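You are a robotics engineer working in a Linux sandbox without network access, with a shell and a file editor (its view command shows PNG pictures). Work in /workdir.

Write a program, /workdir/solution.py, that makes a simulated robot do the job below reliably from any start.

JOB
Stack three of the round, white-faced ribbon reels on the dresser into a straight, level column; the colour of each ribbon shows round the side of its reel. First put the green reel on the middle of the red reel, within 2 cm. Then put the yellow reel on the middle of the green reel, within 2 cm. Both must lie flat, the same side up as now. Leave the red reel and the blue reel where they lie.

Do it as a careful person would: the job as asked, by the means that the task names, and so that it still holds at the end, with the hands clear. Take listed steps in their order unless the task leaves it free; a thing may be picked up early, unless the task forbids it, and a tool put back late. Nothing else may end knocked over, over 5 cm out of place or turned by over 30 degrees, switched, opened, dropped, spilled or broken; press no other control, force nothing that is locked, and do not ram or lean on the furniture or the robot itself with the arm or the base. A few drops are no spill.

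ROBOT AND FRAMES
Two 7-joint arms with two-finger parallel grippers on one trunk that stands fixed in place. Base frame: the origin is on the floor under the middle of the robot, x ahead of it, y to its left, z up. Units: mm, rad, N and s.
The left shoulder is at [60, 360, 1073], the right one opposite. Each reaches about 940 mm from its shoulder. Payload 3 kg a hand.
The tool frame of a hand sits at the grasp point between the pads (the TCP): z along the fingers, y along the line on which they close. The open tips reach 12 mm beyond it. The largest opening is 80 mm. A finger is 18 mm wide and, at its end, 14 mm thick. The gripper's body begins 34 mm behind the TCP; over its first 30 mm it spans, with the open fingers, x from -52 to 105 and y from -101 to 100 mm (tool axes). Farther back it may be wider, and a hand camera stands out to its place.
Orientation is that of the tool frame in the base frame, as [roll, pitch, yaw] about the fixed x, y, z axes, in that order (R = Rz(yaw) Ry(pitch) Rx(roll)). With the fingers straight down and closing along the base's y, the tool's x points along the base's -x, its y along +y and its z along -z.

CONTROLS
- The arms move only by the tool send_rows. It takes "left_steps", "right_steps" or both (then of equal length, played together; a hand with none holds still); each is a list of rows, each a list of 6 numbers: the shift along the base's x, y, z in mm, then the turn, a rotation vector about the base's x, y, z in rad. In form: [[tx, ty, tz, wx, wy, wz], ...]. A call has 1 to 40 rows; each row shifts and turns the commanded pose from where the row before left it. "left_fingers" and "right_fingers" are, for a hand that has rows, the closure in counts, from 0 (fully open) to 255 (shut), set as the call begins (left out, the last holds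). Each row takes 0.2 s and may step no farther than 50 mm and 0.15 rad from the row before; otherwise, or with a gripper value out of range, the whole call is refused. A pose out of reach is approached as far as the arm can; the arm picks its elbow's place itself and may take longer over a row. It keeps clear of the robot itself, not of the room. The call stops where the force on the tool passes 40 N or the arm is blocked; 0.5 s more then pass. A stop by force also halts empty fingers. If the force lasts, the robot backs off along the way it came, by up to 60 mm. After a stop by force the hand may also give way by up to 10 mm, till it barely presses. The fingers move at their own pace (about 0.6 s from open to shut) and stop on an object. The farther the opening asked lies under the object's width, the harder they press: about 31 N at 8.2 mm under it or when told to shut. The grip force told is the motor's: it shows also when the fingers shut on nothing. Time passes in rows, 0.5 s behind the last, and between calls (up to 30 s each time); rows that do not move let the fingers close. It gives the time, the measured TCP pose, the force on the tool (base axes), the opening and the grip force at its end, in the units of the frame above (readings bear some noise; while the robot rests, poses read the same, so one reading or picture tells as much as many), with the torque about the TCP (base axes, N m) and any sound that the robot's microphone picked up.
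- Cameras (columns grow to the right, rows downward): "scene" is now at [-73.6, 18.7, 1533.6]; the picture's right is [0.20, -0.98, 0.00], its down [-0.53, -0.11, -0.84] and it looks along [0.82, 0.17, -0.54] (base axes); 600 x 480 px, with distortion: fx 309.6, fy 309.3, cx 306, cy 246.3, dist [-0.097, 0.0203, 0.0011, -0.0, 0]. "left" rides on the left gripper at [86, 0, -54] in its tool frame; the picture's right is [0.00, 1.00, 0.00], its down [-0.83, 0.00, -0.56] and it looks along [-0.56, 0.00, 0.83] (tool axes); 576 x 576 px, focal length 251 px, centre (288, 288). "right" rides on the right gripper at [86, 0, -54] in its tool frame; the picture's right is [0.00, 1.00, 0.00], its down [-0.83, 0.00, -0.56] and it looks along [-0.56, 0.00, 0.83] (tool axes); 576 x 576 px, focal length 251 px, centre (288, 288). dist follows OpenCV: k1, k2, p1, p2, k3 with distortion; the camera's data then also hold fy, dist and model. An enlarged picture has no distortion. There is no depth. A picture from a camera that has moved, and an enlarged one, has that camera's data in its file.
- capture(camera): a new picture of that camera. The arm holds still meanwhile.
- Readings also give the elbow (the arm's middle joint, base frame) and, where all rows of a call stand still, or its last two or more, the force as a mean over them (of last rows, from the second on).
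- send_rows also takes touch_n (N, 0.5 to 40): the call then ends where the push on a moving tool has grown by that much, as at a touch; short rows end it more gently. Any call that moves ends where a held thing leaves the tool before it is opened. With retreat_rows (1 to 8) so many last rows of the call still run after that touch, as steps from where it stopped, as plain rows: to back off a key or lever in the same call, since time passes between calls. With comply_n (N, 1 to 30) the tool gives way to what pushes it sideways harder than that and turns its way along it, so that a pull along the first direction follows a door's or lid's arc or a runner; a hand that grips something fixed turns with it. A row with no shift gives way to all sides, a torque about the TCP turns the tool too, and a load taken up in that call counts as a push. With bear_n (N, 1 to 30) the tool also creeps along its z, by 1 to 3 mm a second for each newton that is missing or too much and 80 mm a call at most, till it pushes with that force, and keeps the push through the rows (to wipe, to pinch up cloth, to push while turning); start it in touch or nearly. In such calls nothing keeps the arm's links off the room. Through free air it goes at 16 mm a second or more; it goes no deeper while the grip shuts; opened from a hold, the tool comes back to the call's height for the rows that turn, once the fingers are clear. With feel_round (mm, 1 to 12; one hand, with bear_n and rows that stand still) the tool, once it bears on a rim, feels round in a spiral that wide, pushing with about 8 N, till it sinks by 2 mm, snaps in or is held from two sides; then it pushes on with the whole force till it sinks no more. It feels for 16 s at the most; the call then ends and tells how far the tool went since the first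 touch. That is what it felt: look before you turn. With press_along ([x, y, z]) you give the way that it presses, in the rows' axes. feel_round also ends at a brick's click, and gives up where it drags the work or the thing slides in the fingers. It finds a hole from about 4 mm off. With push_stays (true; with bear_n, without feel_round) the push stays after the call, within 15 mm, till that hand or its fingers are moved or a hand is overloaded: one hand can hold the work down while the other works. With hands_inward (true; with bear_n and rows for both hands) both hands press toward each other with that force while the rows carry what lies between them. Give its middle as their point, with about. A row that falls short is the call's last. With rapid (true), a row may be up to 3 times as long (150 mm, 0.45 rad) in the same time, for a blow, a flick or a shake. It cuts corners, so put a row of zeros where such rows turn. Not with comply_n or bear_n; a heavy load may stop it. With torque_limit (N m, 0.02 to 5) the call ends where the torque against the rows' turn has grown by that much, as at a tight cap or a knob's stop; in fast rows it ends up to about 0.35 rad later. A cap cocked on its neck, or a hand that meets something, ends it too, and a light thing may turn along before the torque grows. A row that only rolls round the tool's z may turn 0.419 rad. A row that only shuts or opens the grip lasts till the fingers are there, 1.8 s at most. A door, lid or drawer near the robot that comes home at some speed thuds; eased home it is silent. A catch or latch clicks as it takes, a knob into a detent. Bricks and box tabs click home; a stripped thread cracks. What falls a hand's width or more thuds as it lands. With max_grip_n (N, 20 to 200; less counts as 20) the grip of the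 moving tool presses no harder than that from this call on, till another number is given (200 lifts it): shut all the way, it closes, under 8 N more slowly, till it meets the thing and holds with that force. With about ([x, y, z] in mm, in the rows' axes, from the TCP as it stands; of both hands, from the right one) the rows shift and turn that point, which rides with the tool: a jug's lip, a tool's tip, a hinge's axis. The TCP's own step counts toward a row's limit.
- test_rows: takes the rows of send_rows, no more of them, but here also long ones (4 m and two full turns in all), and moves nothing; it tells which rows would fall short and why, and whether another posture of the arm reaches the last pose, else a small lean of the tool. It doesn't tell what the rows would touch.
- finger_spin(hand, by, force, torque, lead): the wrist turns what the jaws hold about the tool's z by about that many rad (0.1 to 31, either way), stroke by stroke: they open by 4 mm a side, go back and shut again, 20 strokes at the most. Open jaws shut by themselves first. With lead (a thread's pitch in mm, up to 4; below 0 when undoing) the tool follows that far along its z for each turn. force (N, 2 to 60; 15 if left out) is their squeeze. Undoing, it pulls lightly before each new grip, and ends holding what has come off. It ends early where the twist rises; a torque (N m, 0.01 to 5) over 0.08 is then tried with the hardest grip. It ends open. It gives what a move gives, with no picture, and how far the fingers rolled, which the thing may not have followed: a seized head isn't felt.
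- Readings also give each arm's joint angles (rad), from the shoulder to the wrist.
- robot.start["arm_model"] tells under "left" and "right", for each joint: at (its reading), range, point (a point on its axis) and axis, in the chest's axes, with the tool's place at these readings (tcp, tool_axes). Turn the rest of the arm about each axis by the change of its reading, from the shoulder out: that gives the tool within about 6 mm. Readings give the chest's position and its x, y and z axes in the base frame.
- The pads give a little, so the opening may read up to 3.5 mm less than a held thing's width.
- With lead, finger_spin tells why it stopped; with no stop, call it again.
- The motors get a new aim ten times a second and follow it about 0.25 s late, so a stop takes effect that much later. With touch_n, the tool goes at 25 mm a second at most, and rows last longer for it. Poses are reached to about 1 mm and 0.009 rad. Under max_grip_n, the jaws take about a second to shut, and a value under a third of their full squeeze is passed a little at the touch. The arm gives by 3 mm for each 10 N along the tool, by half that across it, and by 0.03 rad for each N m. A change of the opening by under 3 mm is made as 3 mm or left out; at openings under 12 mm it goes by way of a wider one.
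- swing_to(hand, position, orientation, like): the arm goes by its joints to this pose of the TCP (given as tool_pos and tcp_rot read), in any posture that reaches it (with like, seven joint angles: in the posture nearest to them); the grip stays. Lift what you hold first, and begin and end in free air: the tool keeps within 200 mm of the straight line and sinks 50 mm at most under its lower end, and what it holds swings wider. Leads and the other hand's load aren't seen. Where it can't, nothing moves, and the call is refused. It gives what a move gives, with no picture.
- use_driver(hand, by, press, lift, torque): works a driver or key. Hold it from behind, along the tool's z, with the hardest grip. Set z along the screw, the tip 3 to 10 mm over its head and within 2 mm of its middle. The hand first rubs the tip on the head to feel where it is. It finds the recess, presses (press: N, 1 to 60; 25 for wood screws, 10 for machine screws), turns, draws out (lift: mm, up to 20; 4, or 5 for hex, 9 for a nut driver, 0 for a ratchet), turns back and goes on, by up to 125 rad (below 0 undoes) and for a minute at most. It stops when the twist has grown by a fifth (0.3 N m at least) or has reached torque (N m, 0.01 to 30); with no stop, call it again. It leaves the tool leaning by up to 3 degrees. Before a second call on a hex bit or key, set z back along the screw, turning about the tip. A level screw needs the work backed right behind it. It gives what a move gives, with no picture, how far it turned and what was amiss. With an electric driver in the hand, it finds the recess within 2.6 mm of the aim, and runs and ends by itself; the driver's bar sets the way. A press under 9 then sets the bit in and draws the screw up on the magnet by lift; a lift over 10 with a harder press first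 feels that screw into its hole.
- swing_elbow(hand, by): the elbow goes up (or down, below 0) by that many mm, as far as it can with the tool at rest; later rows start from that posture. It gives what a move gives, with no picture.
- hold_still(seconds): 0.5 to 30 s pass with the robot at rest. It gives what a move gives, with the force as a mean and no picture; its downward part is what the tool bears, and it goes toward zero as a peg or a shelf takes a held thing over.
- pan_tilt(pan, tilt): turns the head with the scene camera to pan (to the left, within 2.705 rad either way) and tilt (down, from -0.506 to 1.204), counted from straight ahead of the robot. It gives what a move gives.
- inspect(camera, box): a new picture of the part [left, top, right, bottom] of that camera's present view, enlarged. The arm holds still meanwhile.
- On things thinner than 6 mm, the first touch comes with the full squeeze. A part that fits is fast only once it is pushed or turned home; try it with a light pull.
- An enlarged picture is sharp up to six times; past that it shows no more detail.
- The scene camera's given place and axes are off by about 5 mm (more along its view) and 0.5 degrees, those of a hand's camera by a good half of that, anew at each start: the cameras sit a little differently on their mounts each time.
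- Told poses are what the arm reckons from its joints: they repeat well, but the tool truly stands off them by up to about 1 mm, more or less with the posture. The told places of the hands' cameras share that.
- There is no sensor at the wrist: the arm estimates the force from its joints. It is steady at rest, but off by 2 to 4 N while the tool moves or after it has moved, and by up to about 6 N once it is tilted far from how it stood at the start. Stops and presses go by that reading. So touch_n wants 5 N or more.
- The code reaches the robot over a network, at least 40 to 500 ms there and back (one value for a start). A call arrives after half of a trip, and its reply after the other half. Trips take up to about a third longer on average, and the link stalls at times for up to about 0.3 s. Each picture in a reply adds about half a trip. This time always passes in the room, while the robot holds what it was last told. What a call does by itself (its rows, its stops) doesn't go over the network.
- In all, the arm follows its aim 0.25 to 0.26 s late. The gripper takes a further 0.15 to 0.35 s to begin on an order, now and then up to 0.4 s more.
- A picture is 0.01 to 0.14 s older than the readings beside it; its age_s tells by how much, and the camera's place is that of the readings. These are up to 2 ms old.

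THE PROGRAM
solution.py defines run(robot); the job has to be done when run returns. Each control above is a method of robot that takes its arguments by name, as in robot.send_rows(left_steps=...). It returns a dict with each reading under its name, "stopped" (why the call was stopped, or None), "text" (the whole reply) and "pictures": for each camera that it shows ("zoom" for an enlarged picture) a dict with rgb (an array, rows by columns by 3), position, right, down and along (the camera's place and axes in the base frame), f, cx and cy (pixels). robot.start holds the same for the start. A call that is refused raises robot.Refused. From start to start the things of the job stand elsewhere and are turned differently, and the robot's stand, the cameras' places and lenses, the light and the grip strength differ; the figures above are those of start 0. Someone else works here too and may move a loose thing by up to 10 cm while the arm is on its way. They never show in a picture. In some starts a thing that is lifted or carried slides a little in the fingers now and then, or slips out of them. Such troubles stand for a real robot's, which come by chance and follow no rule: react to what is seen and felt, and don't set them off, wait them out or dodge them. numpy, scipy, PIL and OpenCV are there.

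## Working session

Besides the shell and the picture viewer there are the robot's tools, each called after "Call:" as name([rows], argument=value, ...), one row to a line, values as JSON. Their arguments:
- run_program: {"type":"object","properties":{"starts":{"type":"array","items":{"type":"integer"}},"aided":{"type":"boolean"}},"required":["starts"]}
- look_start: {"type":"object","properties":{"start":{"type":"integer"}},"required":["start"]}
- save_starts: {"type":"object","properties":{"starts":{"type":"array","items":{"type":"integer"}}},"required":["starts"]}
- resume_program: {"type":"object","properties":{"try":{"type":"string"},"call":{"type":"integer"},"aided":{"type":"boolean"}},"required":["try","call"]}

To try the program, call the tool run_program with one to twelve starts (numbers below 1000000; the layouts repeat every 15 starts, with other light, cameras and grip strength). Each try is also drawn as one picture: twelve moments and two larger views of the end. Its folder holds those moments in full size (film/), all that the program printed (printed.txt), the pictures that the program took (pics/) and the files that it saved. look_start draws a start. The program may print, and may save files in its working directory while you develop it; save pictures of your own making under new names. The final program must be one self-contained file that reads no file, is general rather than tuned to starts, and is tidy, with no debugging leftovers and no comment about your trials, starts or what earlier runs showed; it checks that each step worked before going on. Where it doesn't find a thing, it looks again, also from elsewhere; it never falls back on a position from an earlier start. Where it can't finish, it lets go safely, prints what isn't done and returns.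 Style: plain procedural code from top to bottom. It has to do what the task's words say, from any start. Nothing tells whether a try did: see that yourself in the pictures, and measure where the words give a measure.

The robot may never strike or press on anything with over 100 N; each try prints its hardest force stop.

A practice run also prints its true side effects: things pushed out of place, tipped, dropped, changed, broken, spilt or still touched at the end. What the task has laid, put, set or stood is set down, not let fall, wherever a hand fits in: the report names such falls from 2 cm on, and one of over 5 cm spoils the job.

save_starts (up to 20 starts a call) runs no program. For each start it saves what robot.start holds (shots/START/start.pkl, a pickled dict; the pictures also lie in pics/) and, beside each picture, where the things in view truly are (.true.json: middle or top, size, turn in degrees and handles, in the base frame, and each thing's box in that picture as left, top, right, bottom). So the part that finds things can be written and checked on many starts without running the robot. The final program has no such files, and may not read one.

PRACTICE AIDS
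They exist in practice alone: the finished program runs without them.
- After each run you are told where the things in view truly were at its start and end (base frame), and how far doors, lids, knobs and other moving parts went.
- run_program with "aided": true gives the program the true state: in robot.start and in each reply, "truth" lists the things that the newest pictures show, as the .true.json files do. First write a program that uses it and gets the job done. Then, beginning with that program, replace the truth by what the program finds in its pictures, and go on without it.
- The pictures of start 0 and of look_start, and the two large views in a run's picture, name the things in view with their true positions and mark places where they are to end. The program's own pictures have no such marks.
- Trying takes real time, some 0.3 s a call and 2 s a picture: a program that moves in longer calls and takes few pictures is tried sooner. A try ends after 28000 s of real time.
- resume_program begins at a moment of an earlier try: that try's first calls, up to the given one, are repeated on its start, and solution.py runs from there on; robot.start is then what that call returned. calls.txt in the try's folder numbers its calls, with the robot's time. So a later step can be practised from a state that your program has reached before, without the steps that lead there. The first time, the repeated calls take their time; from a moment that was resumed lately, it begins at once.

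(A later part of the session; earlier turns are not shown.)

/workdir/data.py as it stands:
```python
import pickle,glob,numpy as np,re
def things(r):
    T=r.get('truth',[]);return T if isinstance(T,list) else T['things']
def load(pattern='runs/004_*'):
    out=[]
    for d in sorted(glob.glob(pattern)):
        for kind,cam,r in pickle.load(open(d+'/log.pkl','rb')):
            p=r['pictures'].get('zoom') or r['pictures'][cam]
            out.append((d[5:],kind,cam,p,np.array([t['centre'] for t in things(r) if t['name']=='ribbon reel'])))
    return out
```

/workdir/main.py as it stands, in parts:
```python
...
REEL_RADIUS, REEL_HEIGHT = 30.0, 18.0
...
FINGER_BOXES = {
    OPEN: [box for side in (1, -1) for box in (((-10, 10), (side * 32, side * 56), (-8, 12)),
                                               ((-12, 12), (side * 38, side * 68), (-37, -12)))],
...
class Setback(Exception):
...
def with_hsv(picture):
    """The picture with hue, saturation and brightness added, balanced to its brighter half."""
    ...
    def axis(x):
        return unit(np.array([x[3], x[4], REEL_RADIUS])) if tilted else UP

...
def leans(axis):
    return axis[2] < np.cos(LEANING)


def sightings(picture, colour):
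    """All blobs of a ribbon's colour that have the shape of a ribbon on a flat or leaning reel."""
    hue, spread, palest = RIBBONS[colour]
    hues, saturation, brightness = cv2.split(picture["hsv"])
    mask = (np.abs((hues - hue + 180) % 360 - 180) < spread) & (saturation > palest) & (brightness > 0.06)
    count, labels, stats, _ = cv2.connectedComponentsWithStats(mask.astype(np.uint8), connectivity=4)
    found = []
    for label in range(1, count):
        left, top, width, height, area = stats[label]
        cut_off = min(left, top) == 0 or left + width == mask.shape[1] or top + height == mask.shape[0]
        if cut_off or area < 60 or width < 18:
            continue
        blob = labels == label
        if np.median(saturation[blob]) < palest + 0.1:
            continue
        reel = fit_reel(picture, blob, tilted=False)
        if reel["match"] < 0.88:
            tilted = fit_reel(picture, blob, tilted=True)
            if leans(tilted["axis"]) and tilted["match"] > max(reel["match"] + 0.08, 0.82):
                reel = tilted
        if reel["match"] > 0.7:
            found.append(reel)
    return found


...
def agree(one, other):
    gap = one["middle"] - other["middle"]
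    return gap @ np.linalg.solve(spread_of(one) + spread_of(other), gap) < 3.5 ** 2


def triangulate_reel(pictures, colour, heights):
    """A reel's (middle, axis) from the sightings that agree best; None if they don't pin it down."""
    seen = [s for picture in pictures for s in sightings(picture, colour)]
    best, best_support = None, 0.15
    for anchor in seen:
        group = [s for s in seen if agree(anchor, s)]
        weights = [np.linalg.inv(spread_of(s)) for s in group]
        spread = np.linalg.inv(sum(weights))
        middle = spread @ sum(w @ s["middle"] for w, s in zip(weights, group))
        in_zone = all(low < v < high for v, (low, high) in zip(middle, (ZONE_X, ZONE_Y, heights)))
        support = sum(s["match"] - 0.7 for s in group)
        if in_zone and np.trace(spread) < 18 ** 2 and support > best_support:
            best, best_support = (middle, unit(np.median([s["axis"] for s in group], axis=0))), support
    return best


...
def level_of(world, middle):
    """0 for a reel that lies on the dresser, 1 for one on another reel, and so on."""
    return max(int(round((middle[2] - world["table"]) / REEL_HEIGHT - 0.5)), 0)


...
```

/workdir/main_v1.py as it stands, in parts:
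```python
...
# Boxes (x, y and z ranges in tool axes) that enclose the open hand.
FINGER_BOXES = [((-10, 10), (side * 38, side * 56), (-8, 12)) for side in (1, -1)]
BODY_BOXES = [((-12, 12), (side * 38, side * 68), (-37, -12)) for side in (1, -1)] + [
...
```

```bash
def level_of(world, middle):
    """0 for a reel that lies on the dresser, 1 for one on another reel, and so on."""
    return max(int(round((middle[2] - world["table"]) / REEL_HEIGHT - 0.5)), 0)


def apart(one, other):
    return np.linalg.norm(one[:2] - other[:2])


def covers(upper, lower):
    return apart(upper, lower) < 2 * REEL_RADIUS and upper[2] - lower[2] > 0.4 * REEL_HEIGHT


def look_over_dresser(robot, world, colours):
    """Update the given reels from all cameras; returns the colours neither seen nor covered."""
    table = world["table"]
    height = (np.mean(ZONE_Z) if table is None else table + REEL_HEIGHT,)
    depth, half_way = (ZONE_X[0] + 30, ZONE_X[1] - 30), np.mean(ZONE_Y)
    halves = [(depth, (half_way - 45, ZONE_Y[1]), height), (depth, (ZONE_Y[0], half_way + 45), height)]
    world["pictures"] = [picture for camera in CAMERAS for picture in photograph(robot, camera, *halves)]
    heights = ZONE_Z if table is None else (table - 5, table + 4 * REEL_HEIGHT)
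    found = []
    for colour in colours:
        reel = triangulate_reel(world["pictures"], colour, heights)
        if reel is not None:
            world["reels"][colour], world["axes"][colour] = reel
            world["places"].append(reel[0][:2])
            found.append(colour)
    reels = world["reels"]
    if table is None and len(reels) >= 2:
        world["table"] = np.median([middle[2] for middle in reels.values()]) - REEL_HEIGHT / 2
    covered = [colour for colour in reels if any(covers(reels[upper], reels[colour]) for upper in found)]
    return [colour for colour in colours if colour not in found + covered]


def survey(robot, world):
    """Find everything with empty hands, from further lookouts if need be; tells what is missing."""
    missing, pot = list(RIBBONS), None
    for lookout in LOOKOUTS:
        move_both(robot, world, lookout)
        missing = look_over_dresser(robot, world, missing)
        if pot is None and world["table"] is not None:
            pot = find_pot(world["pictures"], world["table"])
        if not missing and pot is not None:
            break
    if pot is not None:
        world["pot"] = pot
        world["places"].append(pot[:2])
    move_both(robot, world, LOOKOUTS[0])
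    return missing


def look_closely(robot, hand, expected):
    """Measure reels ({colour: expected middle}) in one enlarged picture of a hand's camera."""
    middles = np.array(list(expected.values()))
    margin = np.array([40.0, 40.0, 16.0])
    pictures = photograph(robot, hand, list(zip(middles.min(axis=0) - margin, middles.max(axis=0) + margin)))
    found = {}
    for colour, middle in expected.items():
        near = [s for picture in pictures for s in sightings(picture, colour)
                if np.linalg.norm(s["middle"] - middle) < 25]
        found[colour] = max(near, key=lambda s: s["match"])["middle"] if near else None
    return found


# ---------------------------------------------------------------- planning

def box_points(boxes, spacing):
    """Points spread over the faces of boxes."""
    points = []
    for box in boxes:
        ticks = [np.linspace(a, b, int(abs(b - a) / spacing) + 2) for a, b in box]
        points += [p for p in itertools.product(*ticks) if any(v in ends for v, ends in zip(p, box))]
    return np.array(points)


FINGER_POINTS = {closure: box_points(boxes, 8.0) for closure, boxes in FINGER_BOXES.items()}
BODY_POINTS = box_points(BODY_BOXES, 14.0)


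def rotation_of(pose):
    return Rotation.from_euler("ZY", [pose[3], -pose[4]]) * FINGERS_DOWN


def grip_offset(heading, lean):
    """From a reel's middle to the TCP that holds it with the finger tips just above its foot."""
    tips_below_tcp = 12 * np.cos(lean) + 9 * np.sin(lean)
    return ring(-4 * np.sin(lean), np.array(heading)) + (tips_below_tcp + TIP_GAP - REEL_HEIGHT / 2) * UP


def grip_pose(middle, heading, lean):
    return np.array([*(middle + grip_offset(heading, lean)), heading, lean])


def held_middle(pose):
    return pose[:3] - grip_offset(*pose[3:])


def shifted(pose, up=0.0, back=0.0):
    return pose + [-back * np.cos(pose[3]), -back * np.sin(pose[3]), up, 0, 0]


def resting_place(world, base):
    """The middle of a reel that lies on the reel `base`."""
    middle = world["reels"][base]
    return np.array([*middle[:2], world["table"] + (level_of(world, middle) + 1.5) * REEL_HEIGHT])


def spare_reach(hand, pose):
    """How far the arm is from being fully stretched."""
    along = rotation_of(pose).apply(UP)
    to_shoulder = SHOULDERS[hand] - (pose[:3] - WRIST_TO_TCP * along)
    sideways = unit(to_shoulder - (to_shoulder @ along) * along)
    return SHOULDER_TO_WRIST - np.linalg.norm(to_shoulder - WRIST_OFFSET * sideways)


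def obstacles(world, without=None):
    """What stands on the dresser, as upright cylinders: x, y, radius and top."""
    columns = []
    for colour, middle in world["reels"].items():
        if colour != without:
            tilt = np.arccos(min(world["axes"][colour][2], 1))
            top = middle[2] + REEL_HEIGHT / 2 * np.cos(tilt) + REEL_RADIUS * np.sin(tilt)
            columns.append((*middle[:2], REEL_RADIUS, top))
    if world["pot"] is not None:
        columns.append((*world["pot"][:2], PENS_RADIUS, world["table"] + PENS_HEIGHT))
    return np.array(columns)


def gaps_beside(points, columns):
    """The level distance of each point from each cylinder's side."""
    return np.linalg.norm(points[:, None, :2] - columns[:, :2], axis=2) - columns[:, 2]


def gap_to(points, columns):
    """The least distance of points from cylinders."""
    above = points[:, None, 2] - columns[:, 3]
    return np.hypot(gaps_beside(points, columns).clip(0), above.clip(0)).min(initial=np.inf)


def clearance(world, pose, columns, closure=OPEN):
    """The hand's least distance from the obstacles, the dresser and the wall behind it."""
    rotation = rotation_of(pose)
    body = pose[:3] + rotation.apply(BODY_POINTS)
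    hand = np.vstack([body, pose[:3] + rotation.apply(FINGER_POINTS[closure])])
    wall = max(place[0] for place in world["places"]) + 85
    return min(gap_to(hand, columns), wall - hand[:, 0].max(),
               body[:, 2].min() - world["table"] - FLAT_THINGS_HEIGHT)


def best_heading(world, hand, lean, colour, middle, closure=OPEN):
    """The best (merit, heading) for holding a reel at `middle`; the merit is -inf if none is safe."""
    columns = obstacles(world, without=colour)
    beside = columns[gaps_beside(middle[None], columns)[0] > 0]
    outward = np.arctan2(middle[1] - SHOULDERS[hand][1], middle[0] - SHOULDERS[hand][0])
    best = (-np.inf, outward)
    for turn in np.radians(np.arange(-80, 81, 8)):
        pose = grip_pose(middle, outward + turn, lean)
        reach = spare_reach(hand, pose)
        room = clearance(world, pose, columns, closure) if reach > 3 else 0
        if room > 3:
            view = gap_to(middle - np.array([[30], [50]]) * ring(1.0, pose[3]), beside)
            merit = min(room, 18) + 0.5 * min(reach, 24) + 0.2 * min(view, 25) - 5 * abs(turn)
            best = max(best, (merit, pose[3]))
    return best


def plan_move(world, colour, start, goal, closure=OPEN):
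    """The best (hand, heading, lean) for taking a reel from `start` to `goal`, or None."""
    best, best_merit = None, -np.inf
    for hand, lean in itertools.product(HANDS, LEANS):
        start_merit, heading = best_heading(world, hand, lean, colour, start, closure)
        if start_merit > best_merit:
            goal_merit, _ = best_heading(world, hand, lean, colour, goal, closure)
            merit = min(start_merit, goal_merit) - 6 * abs(lean - 0.3)
            if merit > best_merit:
                best, best_merit = (hand, heading, lean), merit
    return best


def free_spots(world, colour, origin):
    """Middles for a reel on bare parts of the dresser: near `origin` and in both arms' reach first.

    The dresser's top is known to extend between the places where things have stood.
    """
    known_top = cv2.convexHull(np.float32(world["places"]))
    patch = np.vstack([ring(radius, np.linspace(0, 2 * np.pi, 16, endpoint=False)) for radius in (15, 30, 42)])
    columns = obstacles(world, without=colour)
    spots = []
    for spot in zone_grid(15.0, world["table"]):
        if cv2.pointPolygonTest(known_top, spot[:2].tolist(), True) > -8 and gap_to(spot[None], columns) > 60:
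            saturation = np.concatenate([hsv_at(picture, spot + patch)[:, 1] for picture in world["pictures"]])
            if np.sum(saturation > 0.25) < 0.1 * np.isfinite(saturation).sum():
                spots.append(spot + REEL_HEIGHT / 2 * UP)

    def effort(spot):
        stretch = max(apart(spot, shoulder) for shoulder in SHOULDERS.values()) - EASY_REACH
        return apart(spot, origin) + 1.5 * max(stretch, 0)

    return sorted(spots, key=effort)


def route(world, hand, start, goal, held=None):
    """Poses that lead to `goal`: straight if that is clear, else higher or nearer to the robot.

    A held reel is kept low over the dresser, and rises where it passes over other reels.
    """
    columns = obstacles(world, without=held)
    reels = columns[columns[:, 2] == REEL_RADIUS]
    rim = ring(REEL_RADIUS, np.linspace(0, 2 * np.pi, 20)) - REEL_HEIGHT / 2 * UP

    def lifted(pose):
        middle = held_middle(pose)
        ramps = reels[:, 3] + HOVER_GAP - (gaps_beside(middle[None], reels)[0] - REEL_RADIUS - 12).clip(0)
        foot = ramps.max(initial=world["table"] + CARRY_GAP)
        return shifted(pose, up=max(foot + REEL_HEIGHT / 2 - middle[2], 0))

    def room(pose):
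        return min(clearance(world, pose, columns), spare_reach(hand, pose) + 8,
                   gap_to(held_middle(pose) + rim, columns) if held else np.inf)

    best, best_room = None, -np.inf
    for back, up in sorted(itertools.product((0, 40, 80, 140), (0, 12, 25, 50)), key=lambda o: o[0] + 4 * o[1]):
        corners = [shifted(start, up), shifted((start + goal) / 2, up, back), goal]
        poses = poses_along(corners, 16.0 if held else 30.0)
        poses = [lifted(pose) for pose in poses] if held else poses
        rooms = [room(pose) for pose in poses]
        if min(rooms) > best_room:
            best, best_room = poses, min(rooms)
        if min(rooms) >= min(10, rooms[0] - 1, rooms[-1] - 1):
            break
    return best


def poses_along(corners, step):
    """Poses on the straight lines between corners, no farther than `step` and 0.09 rad apart."""
    poses = [corners[0]]
    for start, end in zip(corners, corners[1:]):
        needed = max(np.linalg.norm((end - start)[:3]) / step, np.linalg.norm((end - start)[3:]) / 0.09)
        poses += list(np.linspace(start, end, int(needed) + 2)[1:])
    return poses


# ---------------------------------------------------------------- moving

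def rotation_now(world, hand):
    return Rotation.from_euler("xyz", world["reading"][hand + "_tcp_rot"])


def pose_of(world, hand):
    _, closing, along = rotation_now(world, hand).as_matrix().T
    heading = np.arctan2(-closing[0], closing[1])
    lean = np.arctan2(along @ ring(1.0, heading), -along[2])
    return np.array([*world["reading"][hand + "_tool_pos"], heading, lean])


def rows_for(world, hand, poses):
    """Rows that lead a hand from the first of the poses, where it is, through the others."""
    rotations = [rotation_now(world, hand)] + [rotation_of(pose) for pose in poses[1:]]
    turns = [(after * before.inv()).as_rotvec() for before, after in zip(rotations, rotations[1:])]
    return np.hstack([np.diff(poses, axis=0)[:, :3], turns]).tolist()


def send(robot, world, hand, rows, **options):
    """Play rows on one hand; returns why they were stopped, or None."""
    for first in range(0, len(rows), 40):
        world["reading"] = robot.send_rows(**{hand + "_steps": rows[first:first + 40]}, **options)
        if world["reading"]["stopped"]:
            return world["reading"]["stopped"]
    return None


def move(robot, world, hand, waypoints, step=32.0):
    """Move a hand through free air and make sure that it arrives."""
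    for _ in range(2):
        stopped = send(robot, world, hand, rows_for(world, hand, poses_along([pose_of(world, hand), *waypoints], step)))
        if stopped:
            raise Setback(f"the {hand} hand {stopped}")
        waypoints = waypoints[-1:]
        miss = np.linalg.norm(pose_of(world, hand)[:3] - waypoints[0][:3])
        if miss < 3:
            return
    if miss > 6:
        raise Setback(f"the {hand} hand fell {miss:.0f} mm short")


def move_both(robot, world, goals):
    """Move both empty hands at once, high above the dresser."""
    ways = {hand: [pose_of(world, hand), np.array(goals[hand], float)] for hand in HANDS}
    if any(np.linalg.norm((end - start)[:3]) > 10 for start, end in ways.values()):
        count = min(41, max(len(poses_along(way, 30.0)) for way in ways.values()))
        world["reading"] = robot.send_rows(**{hand + "_steps": rows_for(world, hand, np.linspace(*way, count))
                                              for hand, way in ways.items()})


def set_fingers(robot, world, hand, closure):
    send(robot, world, hand, [[0.0] * 6] * 6, **{hand + "_fingers": closure}, max_grip_n=GRIP_FORCE)


def holds_reel(world, hand):
    width, force = world["reading"][hand + "_width"], world["reading"][hand + "_grip_force"]
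    return abs(width - 2 * REEL_RADIUS + 2) < 6 and force > 5


def feel_down(robot, world, hand, expected, beyond):
    """Lower a hand, slowly from near the `expected` height to `beyond` under it; True if it touched."""
    height = pose_of(world, hand)[2]
    fast = max(height - expected - 5, 0)
    slow = max(height - fast - expected + beyond, 0)
    rows = [[0, 0, -float(way) / count, 0, 0, 0]
            for way, count in ((fast, int(np.ceil(fast / 3))), (slow, int(np.ceil(slow / 1.2))))
            for _ in range(count)]
    return bool(send(robot, world, hand, rows, touch_n=TOUCH_FORCE))


def withdraw(robot, world, hand):
    """Take an empty hand straight up out of the work, then back to where it rests."""
    pose = pose_of(world, hand)
    move(robot, world, hand, [shifted(pose, up=max(world["table"] + 85 - pose[2], 20))], step=12.0)
    if world["reading"][hand + "_width"] < 75:
        set_fingers(robot, world, hand, OPEN)
    move(robot, world, hand, route(world, hand, pose_of(world, hand), np.array(LOOKOUTS[0][hand], float)))


# ---------------------------------------------------------------- handling reels

def pick_up(robot, world, colour, hand, heading, lean):
    """Grip a reel across its middle and lift it clear of what it lay on."""
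    middle = world["reels"][colour]
    level = level_of(world, middle)
    viewpoint = shifted(grip_pose(middle, heading, lean), up=60, back=15)
    move(robot, world, hand, route(world, hand, pose_of(world, hand), viewpoint))
    middle = look_closely(robot, hand, {colour: middle})[colour]
    if middle is None:
        raise Setback(f"the {colour} reel is not to be seen where it was")

    grip = grip_pose(np.array([*middle[:2], world["table"] + (level + 0.5) * REEL_HEIGHT]), heading, lean)
    move(robot, world, hand, [shifted(grip, up=45), shifted(grip, up=26)], step=10.0)
    if level == 0:
        touched = feel_down(robot, world, hand, grip[2] - TIP_GAP, beyond=14)
        rise = pose_of(world, hand)[2] + TIP_GAP - grip[2]
        if not touched or rise > 10:
            raise Setback(f"the fingers did not come down on the dresser beside the {colour} reel")
        grip[2] += rise
        world["table"] += rise
        move(robot, world, hand, [grip])
    elif feel_down(robot, world, hand, grip[2], beyond=0):
        raise Setback(f"the fingers met something beside the {colour} reel")

    set_fingers(robot, world, hand, SHUT)
    if not holds_reel(world, hand):
        set_fingers(robot, world, hand, OPEN)
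        raise Setback(f"the fingers did not get hold of the {colour} reel")
    move(robot, world, hand, [shifted(grip, up=HOVER_GAP)], step=6.0)


def carry_over(robot, world, colour, hand, goal):
    """Carry the held reel until it hangs above `goal`; False if the hand can't go there."""
    pose = pose_of(world, hand)
    merit, heading = best_heading(world, hand, pose[4], colour, goal)
    if merit == -np.inf:
        return False
    hover = shifted(grip_pose(goal, heading, pose[4]), up=HOVER_GAP)
    move(robot, world, hand, route(world, hand, pose, hover, held=colour), step=20.0)
    if not holds_reel(world, hand):
        raise Setback(f"the {colour} reel slipped out of the fingers")
    return True


def set_down(robot, world, colour, hand, height):
    """Lower the held reel until it rests, with its middle at about `height`, then let go."""
    pose = pose_of(world, hand)
    if not feel_down(robot, world, hand, pose[2] + height - held_middle(pose)[2], beyond=10):
        print(f"felt nothing under the {colour} reel")
    world["reels"][colour] = held_middle(pose_of(world, hand))
    set_fingers(robot, world, hand, OPEN)


def put_on(robot, world, colour, hand, base):
    """Set the held reel on the middle of `base`, as the hand's camera shows the two."""
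    for _ in range(3):
        goal = resting_place(world, base)
        if not carry_over(robot, world, colour, hand, goal):
            break
        held = held_middle(pose_of(world, hand))
        seen = look_closely(robot, hand, {colour: held, base: world["reels"][base]})
        if seen[base] is not None:
            offset = seen[base] - (held if seen[colour] is None else seen[colour])
            move(robot, world, hand, [pose_of(world, hand) + [*offset[:2], 0, 0, 0]], step=6.0)
            set_down(robot, world, colour, hand, goal[2])
            return
        print(f"the {base} reel is not to be seen where it was")
        look_over_dresser(robot, world, [other for other in RIBBONS if other != colour])
    raise Setback(f"the {hand} hand can't bring the {colour} reel onto the {base} one")


def put_aside(robot, world, colour, hand):
    """Set the held reel down on a bare part of the dresser, or else back where it was."""
    for spot in free_spots(world, colour, held_middle(pose_of(world, hand))) + [world["reels"][colour]]:
        if carry_over(robot, world, colour, hand, spot):
            break
    set_down(robot, world, colour, hand, spot[2])


def draw_clear(robot, world, colour, hand, heading, lean, spot):
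    """Press shut fingers lightly on a reel's upper face and draw it to a bare spot."""
    press = grip_pose(above_face(world, colour), heading, lean)
    move(robot, world, hand, route(world, hand, pose_of(world, hand), shifted(press, up=45)))
    set_fingers(robot, world, hand, SHUT)
    if not feel_down(robot, world, hand, press[2] + 5, beyond=16):
        raise Setback(f"the fingers did not come down on the {colour} reel")
    way = (spot - world["reels"][colour])[:2]
    count = int(np.linalg.norm(way) / 2) + 1
    stopped = send(robot, world, hand, [[*(way / count).tolist(), 0, 0, 0, 0]] * count,
                   bear_n=DRAW_FORCE, press_along=[0, 0, -1])
    if stopped:
        raise Setback(f"the {hand} hand {stopped}")


def above_face(world, colour):
    """The middle of a reel that would lie on the middle of this reel's upper face."""
    return world["reels"][colour] + REEL_HEIGHT / 2 * (world["axes"][colour] + UP)


def plan_drawing(world, colour):
    """(hand, heading, lean, spot) for drawing a reel away from its neighbours, or None."""
    middle = world["reels"][colour]
    columns = obstacles(world, without=colour)
    least_gaps = np.minimum(gaps_beside(middle[None], columns) - 1, REEL_RADIUS + 8)
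    spots = [spot for spot in free_spots(world, colour, middle) if 25 < apart(spot, middle) < 110
             and (gaps_beside(np.linspace(middle, spot, 12), columns) >= least_gaps).all()]
    for spot in spots[:6]:
        plan = plan_move(world, colour, above_face(world, colour), spot + REEL_HEIGHT * UP, SHUT)
        if plan is not None:
            return (*plan, spot)
    return None


# ---------------------------------------------------------------- the job

def stacked(world, colour, base):
    upper, lower = world["reels"][colour], world["reels"][base]
    return (apart(upper, lower) < STACK_TOLERANCE and abs(upper[2] - lower[2] - REEL_HEIGHT) < 7
            and not leans(world["axes"][colour]))


def next_move(world, colour, base):
    """The next move toward having `colour` on `base`: (kind, reel to move, plan).

    A reel goes straight onto its base if it can. One that is in the way, or that no one
    hand can take there, is put aside. One that leans or can't be gripped is drawn clear.
    """
    reels = world["reels"]
    in_the_way = [other for other, _ in STEPS if other != colour
                  and (covers(reels[other], reels[colour]) or covers(reels[other], reels[base]))]
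    colour = max(in_the_way, key=lambda other: reels[other][2], default=colour)
    middle, leaning = reels[colour], leans(world["axes"][colour])
    drawing = None
    if leaning or level_of(world, middle) == 0:
        drawing = plan_drawing(world, colour)
    failures = sum(apart(place, middle) < 12 for place in world["failed grips"])
    if drawing is None or (not leaning and failures < 2):
        plan = None if in_the_way else plan_move(world, colour, middle, resting_place(world, base))
        if plan is not None:
            return "stack", colour, plan
        for spot in free_spots(world, colour, middle)[:6]:
            plan = plan_move(world, colour, middle, spot)
            if plan is not None:
                return "put aside", colour, plan
    if drawing is None:
        raise Setback(f"there is no safe way to move the {colour} reel")
    return "draw clear", colour, drawing


def make_move(robot, world, colour, base):
    """Make the next move toward having `colour` on `base`; ends with the hand empty and clear."""
    kind, colour, plan = next_move(world, colour, base)
    hand = plan[0]
    print(f"{kind}: the {colour} reel, with the {hand} hand")
    try:
        if kind == "draw clear":
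            draw_clear(robot, world, colour, *plan)
        else:
            world["failed grips"].append(world["reels"][colour])
            pick_up(robot, world, colour, *plan)
            world["failed grips"].clear()
        if kind == "stack":
            put_on(robot, world, colour, hand, base)
    except (Setback, robot.Refused) as setback:
        print(setback)
    try:
        if holds_reel(world, hand):
            put_aside(robot, world, colour, hand)
    finally:
        if holds_reel(world, hand):
            set_down(robot, world, colour, hand, world["table"] + REEL_HEIGHT / 2)
        withdraw(robot, world, hand)


def run(robot):
    world = {"reading": robot.pan_tilt(pan=-0.05, tilt=0.68), "table": None, "reels": {}, "axes": {},
             "pot": None, "places": [], "pictures": [], "failed grips": []}
    for round_number in range(MAX_ROUNDS + 1):
        missing = [colour for colour in survey(robot, world) if any(colour in step for step in STEPS)]
        if missing:
            print("not done: could not find the", " or the ".join(missing), "reel")
            return
        to_do = [step for step in STEPS if not stacked(world, *step)]
        if not to_do:
            for colour, base in STEPS:
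                offset = apart(world["reels"][colour], world["reels"][base])
                print(f"done: the {colour} reel lies on the {base} one, {offset:.0f} mm off its middle")
            return
        if round_number < MAX_ROUNDS:
            try:
                make_move(robot, world, *to_do[0])
            except (Setback, robot.Refused) as setback:
                print(setback)
    print("not done:", "; ".join(f"the {colour} reel is not on the {base} one" for colour, base in to_do))
EOF
python - <<'EOF'
import re
s=open('/workdir/devfoot.py').read()
s=s.replace("_wrap('camera_shift', lambda a, o: _r(o))\n","")
s=s.replace("{c: _r(m) for c, m in a[1]['reels'].items()}, 'pot'","{c: _r(m) for c, m in a[1]['reels'].items()}, 'tilt', {c: _r(np.degrees(np.arcsin(x[:2]))) for c, x in a[1]['axes'].items() if x[2] < 1}, 'pot'")
s=s.replace("_wrap('plan_move', lambda a, o: (a[1], o and (o[0], _r(np.degrees(o[1:])))))","_wrap('next_move', lambda a, o: (o[0], o[1], o[2][0], _r(np.degrees(o[2][1:3])), o[2][3:]))")
s=s.replace("""            elif name == 'capture' and s.n < 6:
                _LOG.append((s.n, 'raw' + k['camera'], o['pictures'][k['camera']], T))
""","")
s=s.replace("print(s.n, 'inspect', k['camera'], T, file=s.f, flush=True)","if T != s.T: print(s.n, 'inspect', k['camera'], T, file=s.f, flush=True)\n                s.T = T")
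s=s.replace("s.n = 0;","s.n = 0; s.T = [];")
open('/workdir/devfoot.py','w').write(s)
EOF
cat > t4.py <<'EOF'
from main import *
from data import *
import time
np.set_printoptions(precision=1,suppress=True)
D=load()
for run_ in sorted({d[0] for d in D}):
    t=time.time()
    pics=[with_hsv(d[3]) for d in D if d[0]==run_ and d[1]=='zoom']
    T=np.vstack([d[4] for d in D if d[0]==run_ and d[1] in('zoom','raw')])
    o=[];R={};A={}
    for c in RIBBONS:
        m,a=triangulate_reel(pics,c,ZONE_Z);R[c]=m;A[c]=a
        o.append((c,None if m is None else m-T[np.linalg.norm(T-m,axis=1).argmin()],sum(leans(s['axis']) for p in pics for s in sightings(p,c))))
    t1=time.time();pot=find_pot(pics,860.);t2=time.time()
    w={'reels':R,'axes':A,'table':860.,'pot':pot,'pictures':pics,'places':[m[:2] for m in R.values()]+[pot[:2]],'failed grips':[]}
    p1=next_move(w,'green','red');t3=time.time()
    d1=plan_drawing(w,'green')
    w['reels']['green']=resting_place(w,'red')
    p2=next_move(w,'yellow','green');d2=plan_drawing(w,'yellow')
    print(run_,*[f'{c} {e} {n}' for c,e,n in o],pot,'t %.1f %.1f %.1f'%(t1-t,t2-t1,t3-t2),[(p[0],p[2][0],np.degrees(p[2][1:3])) for p in (p1,p2)],len(free_spots(w,'yellow',R['yellow'])),d1 and d1[3],d2 and d2[3])
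EOF
python t4.py; cat main.py devfoot.py > solution.py
```

```text
004_start1 red [-0.7 -0.5  3.9] 0 yellow [-2.8  0.4  5.6] 0 green [-2.1 -0.9  4.5] 0 blue [ 26.3 -96.2   5.6] 0 [912. 100. 860.] t 2.0 0.2 0.3 [('put aside', 'left', array([-20.5,  18. ])), ('stack', 'right', array([-16.1,  18. ]))] 86 [750.  75. 869.] [810. -45. 869.]
004_start10 red [-0.2 -1.9 -1.4] 0 yellow [-0.6 -2.8 -1.1] 0 green [ 0.  -3.3 -5.6] 0 blue [  -8.7 -127.8   -0.9] 0 [916.  96. 860.] t 2.4 0.2 0.2 [('stack', 'left', array([-11.6,  18. ])), ('stack', 'right', array([20.2, 32. ]))] 77 [645. 210. 869.] [795. -15. 869.]
004_start12 red [-0.4 -3.1 -3.8] 0 yellow [ 0.7 -3.7 -4.1] 0 green [  5.1  -3.6 -10. ] 0 blue [-0.8 -3.  -4.2] 0 [904. 144. 860.] t 3.1 0.2 0.3 [('stack', 'right', array([42.9, 18. ])), ('stack', 'right', array([29., 21.]))] 113 [660. 165. 869.] [825. -15. 869.]
004_start13 red [ 2.1  3.3 -2.4] 1 yellow [ 3.6  2.  -5.1] 0 green [ 1.9  3.1 -2. ] 0 blue [ -8.  -84.2  -6.3] 0 [912. 100. 860.] t 2.2 0.2 0.2 [('stack', 'left', array([-11.2,  18. ])), ('stack', 'right', array([44.9, 18. ]))] 244 [750. 150. 869.] [ 795. -210.  869.]
004_start14 red [ 0.4  2.6 -2.4] 0 yellow [ 1.4  2.7 -3.1] 1 green [-1.8  2.5 -1.4] 0 blue [ -22.2 -120.    -3.7] 0 [856. 104. 860.] t 3.0 0.2 0.3 [('stack', 'left', array([-15.3,  18. ])), ('stack', 'left', array([-12.7,  24. ]))] 81 [645. 180. 869.] [780. -30. 869.]
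004_start3 red [-2.4 -5.1 -0.8] 0 yellow [-4.5 -4.5  1.1] 0 green [  6.2  -8.1 -13.2] 0 blue [-4.1 -5.2  0.1] 0 [856. 144. 860.] t 3.0 0.2 0.3 [('stack', 'right', array([46.8, 18. ])), ('stack', 'right', array([14.6, 18. ]))] 169 [630. 210. 869.] [765. -90. 869.]
004_start6 red [-2.3  2.8  2.7] 1 yellow [-3.   3.5  3. ] 0 green [-15.4   7.3  17. ] 0 blue [   3.7 -104.5    1.4] 0 [916. 152. 860.] t 2.3 0.2 0.2 [('put aside', 'left', array([-10.3,  18. ])), ('stack', 'left', array([-25.3,  18. ]))] 46 [630. 240. 869.] [795. -30. 869.]
004_start8 red [-91.1 -37.2  69. ] 1 yellow [-2.6 -1.6  1.5] 0 green [-3.2 -2.8  2.6] 0 blue [-3.4 -1.   0.9] 0 [864. 148. 860.] t 2.5 0.2 0.3 [('stack', 'left', array([-48.5,  18. ])), ('stack', 'right', array([16.4, 18. ]))] 171 [675. 150. 869.] [765. -60. 869.]
```

```bash
cd /workdir && cat > t6.py <<'EOF'
from main import *
from data import *
np.set_printoptions(precision=1,suppress=True)
D=load('runs/004_start8')
Z=[d for d in D if d[1]=='zoom']
print(np.unique(np.vstack([d[4] for d in D if d[1] in('zoom','raw')]),axis=0))
for d in Z:
    p=with_hsv(d[3])
    print(d[2],p['position'],[(s['middle'],np.degrees(np.arcsin(s['axis'][:2])),round(s['match'],2)) for s in sightings(p,'red')])
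ims=[cv2.resize(d[3]['rgb'][...,::-1],(400,330)) for d in Z]
while len(ims)%3: ims.append(ims[0]*0)
cv2.imwrite('m.png',np.clip(1.5*np.vstack([np.hstack(ims[i:i+3]) for i in range(0,len(ims),3)]),0,255).astype('u1'))
EOF
python t6.py
```

```text
[[ 693.  176.  869.]
 [ 722.   88.  869.]
 [ 800. -293.  869.]
 [ 844. -128.  869.]]
left [ 401.8  366.5 1165.9] [(array([723.8,  80.1, 864.6]), array([0., 0.]), np.float64(0.94)), (array([565.8,  46.9, 983.6]), array([  0.1, -28.4]), np.float64(0.83))]
right [ 398.6 -423.7 1166.5] [(array([730.9, 103.6, 859.4]), array([0., 0.]), np.float64(0.96))]
scene [ -75.7   -4.6 1523.6] [(array([714.7,  86.6, 884.7]), array([0., 0.]), np.float64(0.95))]
scene [ -75.7   -4.6 1523.6] []
```

View /workdir/m.png

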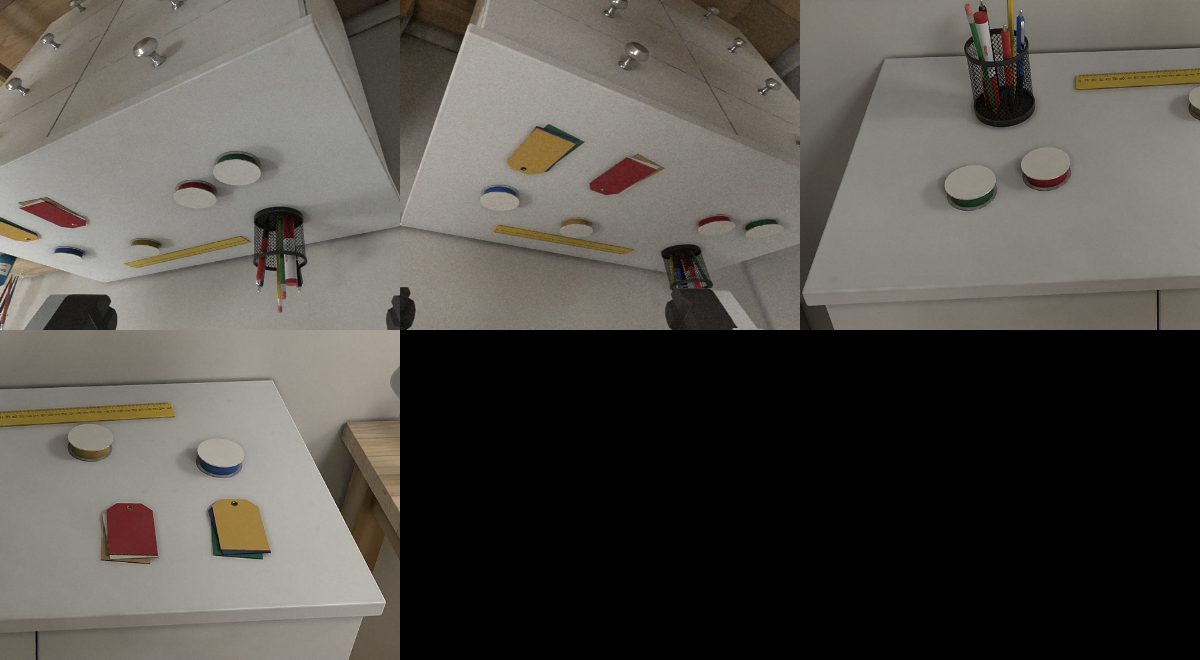

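```bash
cd /workdir && python - <<'EOF'
s=open('main.py').read()
s=s.replace('''    seen = [s for picture in pictures for s in sightings(picture, colour)]
    best, best_support = None, 0.15
    for anchor in seen:
        group = [s for s in seen if agree(anchor, s)]
''','''    seen = sorted((s for picture in pictures for s in sightings(picture, colour)), key=lambda s: -s["match"])
    best, best_support = None, 0.15
    for anchor in seen:
        group = [anchor]
        for other in seen:
            if other is not anchor and all(agree(member, other) for member in group):
                group.append(other)
''')
s=s.replace('max(reel["match"] + 0.08, 0.82)','max(reel["match"] + 0.08, 0.85)')
s=s.replace('(side * 32, side * 56)','(side * 38, side * 56)')
s=s.replace('''        if colour != without:
            tilt = np.arccos(min(world["axes"][colour][2], 1))
            top = middle[2] + REEL_HEIGHT / 2 * np.cos(tilt) + REEL_RADIUS * np.sin(tilt)
            columns.append((*middle[:2], REEL_RADIUS, top))
''','''        axis = world["axes"][colour]
        top = world["table"] + (level_of(world, middle) + 1) * REEL_HEIGHT
        if leans(axis):
            top = middle[2] + REEL_HEIGHT / 2 * axis[2] + REEL_RADIUS * np.linalg.norm(axis[:2])
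        if colour != without:
            columns.append((*middle[:2], REEL_RADIUS, top))
''')
open('main.py','w').write(s)
EOF
python t4.py; cat main.py devfoot.py > solution.py
```

```text
004_start1 red [-0.7 -0.5  3.9] 0 yellow [-2.8  0.4  5.6] 0 green [-2.1 -0.9  4.5] 0 blue [ 26.3 -96.2   5.6] 0 [912. 100. 860.] t 2.0 0.2 0.2 [('stack', 'right', array([32.3, 18. ])), ('stack', 'right', array([-16.1,  18. ]))] 86 [750.  75. 869.] [810. -45. 869.]
004_start10 red [-0.2 -1.9 -1.4] 0 yellow [-0.6 -2.8 -1.1] 0 green [ 0.  -3.3 -5.6] 0 blue [  -8.7 -127.8   -0.9] 0 [916.  96. 860.] t 2.3 0.2 0.2 [('stack', 'left', array([-11.6,  18. ])), ('stack', 'right', array([20.2, 32. ]))] 77 [645. 210. 869.] [795. -15. 869.]
004_start12 red [-0.4 -3.1 -3.8] 0 yellow [ 0.7 -3.7 -4.1] 0 green [  5.1  -3.6 -10. ] 0 blue [-0.8 -3.  -4.2] 0 [904. 144. 860.] t 3.0 0.2 0.3 [('stack', 'right', array([42.9, 18. ])), ('stack', 'right', array([29., 21.]))] 113 [660. 165. 869.] [825. -15. 869.]
004_start13 red [ 2.1  3.3 -2.4] 0 yellow [ 3.6  2.  -5.1] 0 green [ 1.9  3.1 -2. ] 0 blue [ -8.  -84.2  -6.3] 0 [912. 100. 860.] t 2.2 0.2 0.2 [('stack', 'left', array([-11.2,  18. ])), ('stack', 'right', array([44.9, 18. ]))] 244 [750. 150. 869.] [ 795. -210.  869.]
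004_start14 red [ 0.4  2.6 -2.4] 0 yellow [ 1.4  2.7 -3.1] 0 green [-1.8  2.5 -1.4] 0 blue [ -22.2 -120.    -3.7] 0 [856. 104. 860.] t 2.9 0.2 0.3 [('stack', 'left', array([-15.3,  18. ])), ('stack', 'left', array([-20.7,  27. ]))] 81 [645. 180. 869.] [780. -30. 869.]
004_start3 red [-2.4 -5.1 -0.8] 0 yellow [-4.5 -4.5  1.1] 0 green [  6.2  -8.1 -13.2] 0 blue [-4.1 -5.2  0.1] 0 [856. 144. 860.] t 3.0 0.2 0.3 [('stack', 'left', array([-12.9,  18. ])), ('stack', 'right', array([14.6, 18. ]))] 169 [630. 210. 869.] [765. -90. 869.]
004_start6 red [-2.3  2.8  2.7] 0 yellow [-3.   3.5  3. ] 0 green [-15.4   7.3  17. ] 0 blue [   3.7 -104.5    1.4] 0 [916. 152. 860.] t 2.4 0.2 0.1 [('stack', 'left', array([-10.3,  18. ])), ('stack', 'left', array([-25.3,  21. ]))] 46 [630. 240. 869.] [795. -30. 869.]
004_start8 red [-2.5 -2.3  2.2] 0 yellow [-2.6 -1.6  1.5] 0 green [-3.2 -2.8  2.6] 0 blue [-3.4 -1.   0.9] 0 [864. 148. 860.] t 2.5 0.2 0.1 [('stack', 'left', array([-24.5,  18. ])), ('stack', 'right', array([16.4, 18. ]))] 100 None [765. -60. 869.]
```

Call:
resume_program(try="005_start0", call=25, aided=true)

```text
start 0: the program ran to its end; ended at 70 s after 35 calls; force stops 0; side effects: none; picture: runs/007_start0/film.png
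truly, at the start (base frame, mm): ribbon reel middle [767.0, 254.0, 869.0], turned -31.0 degrees; ribbon reel middle [764.0, 140.0, 869.0], turned -140.0 degrees; ribbon reel middle [839.0, -32.0, 869.0], turned -34.0 degrees; spare gift tag middle [720.0, -145.0, 861.0], turned -10.0 degrees; spare gift tag middle [724.0, -148.0, 862.0], turned 0.0 degrees; spare gift tag middle [720.0, -15.0, 861.0], turned -10.0 degrees; spare gift tag middle [724.0, -18.0, 862.0], turned 0.0 degrees; spare gift tag middle [728.0, -21.0, 864.0], turned -5.0 degrees; spare gift tag middle [728.0, -151.0, 864.0], turned -5.0 degrees; ribbon reel middle [850.0, -155.0, 869.0], turned -90.0 degrees; pencil middle [883.0, 116.0, 949.0], turned -29.0 degrees; pen middle [886.0, 85.0, 935.0], turned 29.0 degrees; pen middle [909.0, 72.0, 935.0], turned 91.0 degrees; marker pen middle [913.0, 117.0, 931.0], turned 17.0 degrees
truly, at the end (base frame, mm): ribbon reel middle [761.0, 143.0, 887.0], turned -44.0 degrees; ribbon reel middle [764.0, 140.0, 869.0], turned -140.0 degrees; ribbon reel middle [761.0, 143.0, 905.0], turned -41.0 degrees; spare gift tag middle [728.0, -151.0, 864.0], turned -5.0 degrees; spare gift tag middle [724.0, -148.0, 862.0], turned 0.0 degrees; spare gift tag middle [720.0, -145.0, 861.0], turned -10.0 degrees
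truly, parts that move: top left dresser drawer slides from 0 (shut) to 343 (open) mm: 0 at the start, 0 to 0 on the way, 0 at the end; second left dresser drawer slides from 0 (shut) to 343 (open) mm: 0 at the start, 0 to 0 on the way, 0 at the end
stack: the yellow reel, with the left hand
done: the green reel lies on the red one, 5 mm off its middle
done: the yellow reel lies on the green one, 1 mm off its middle
```

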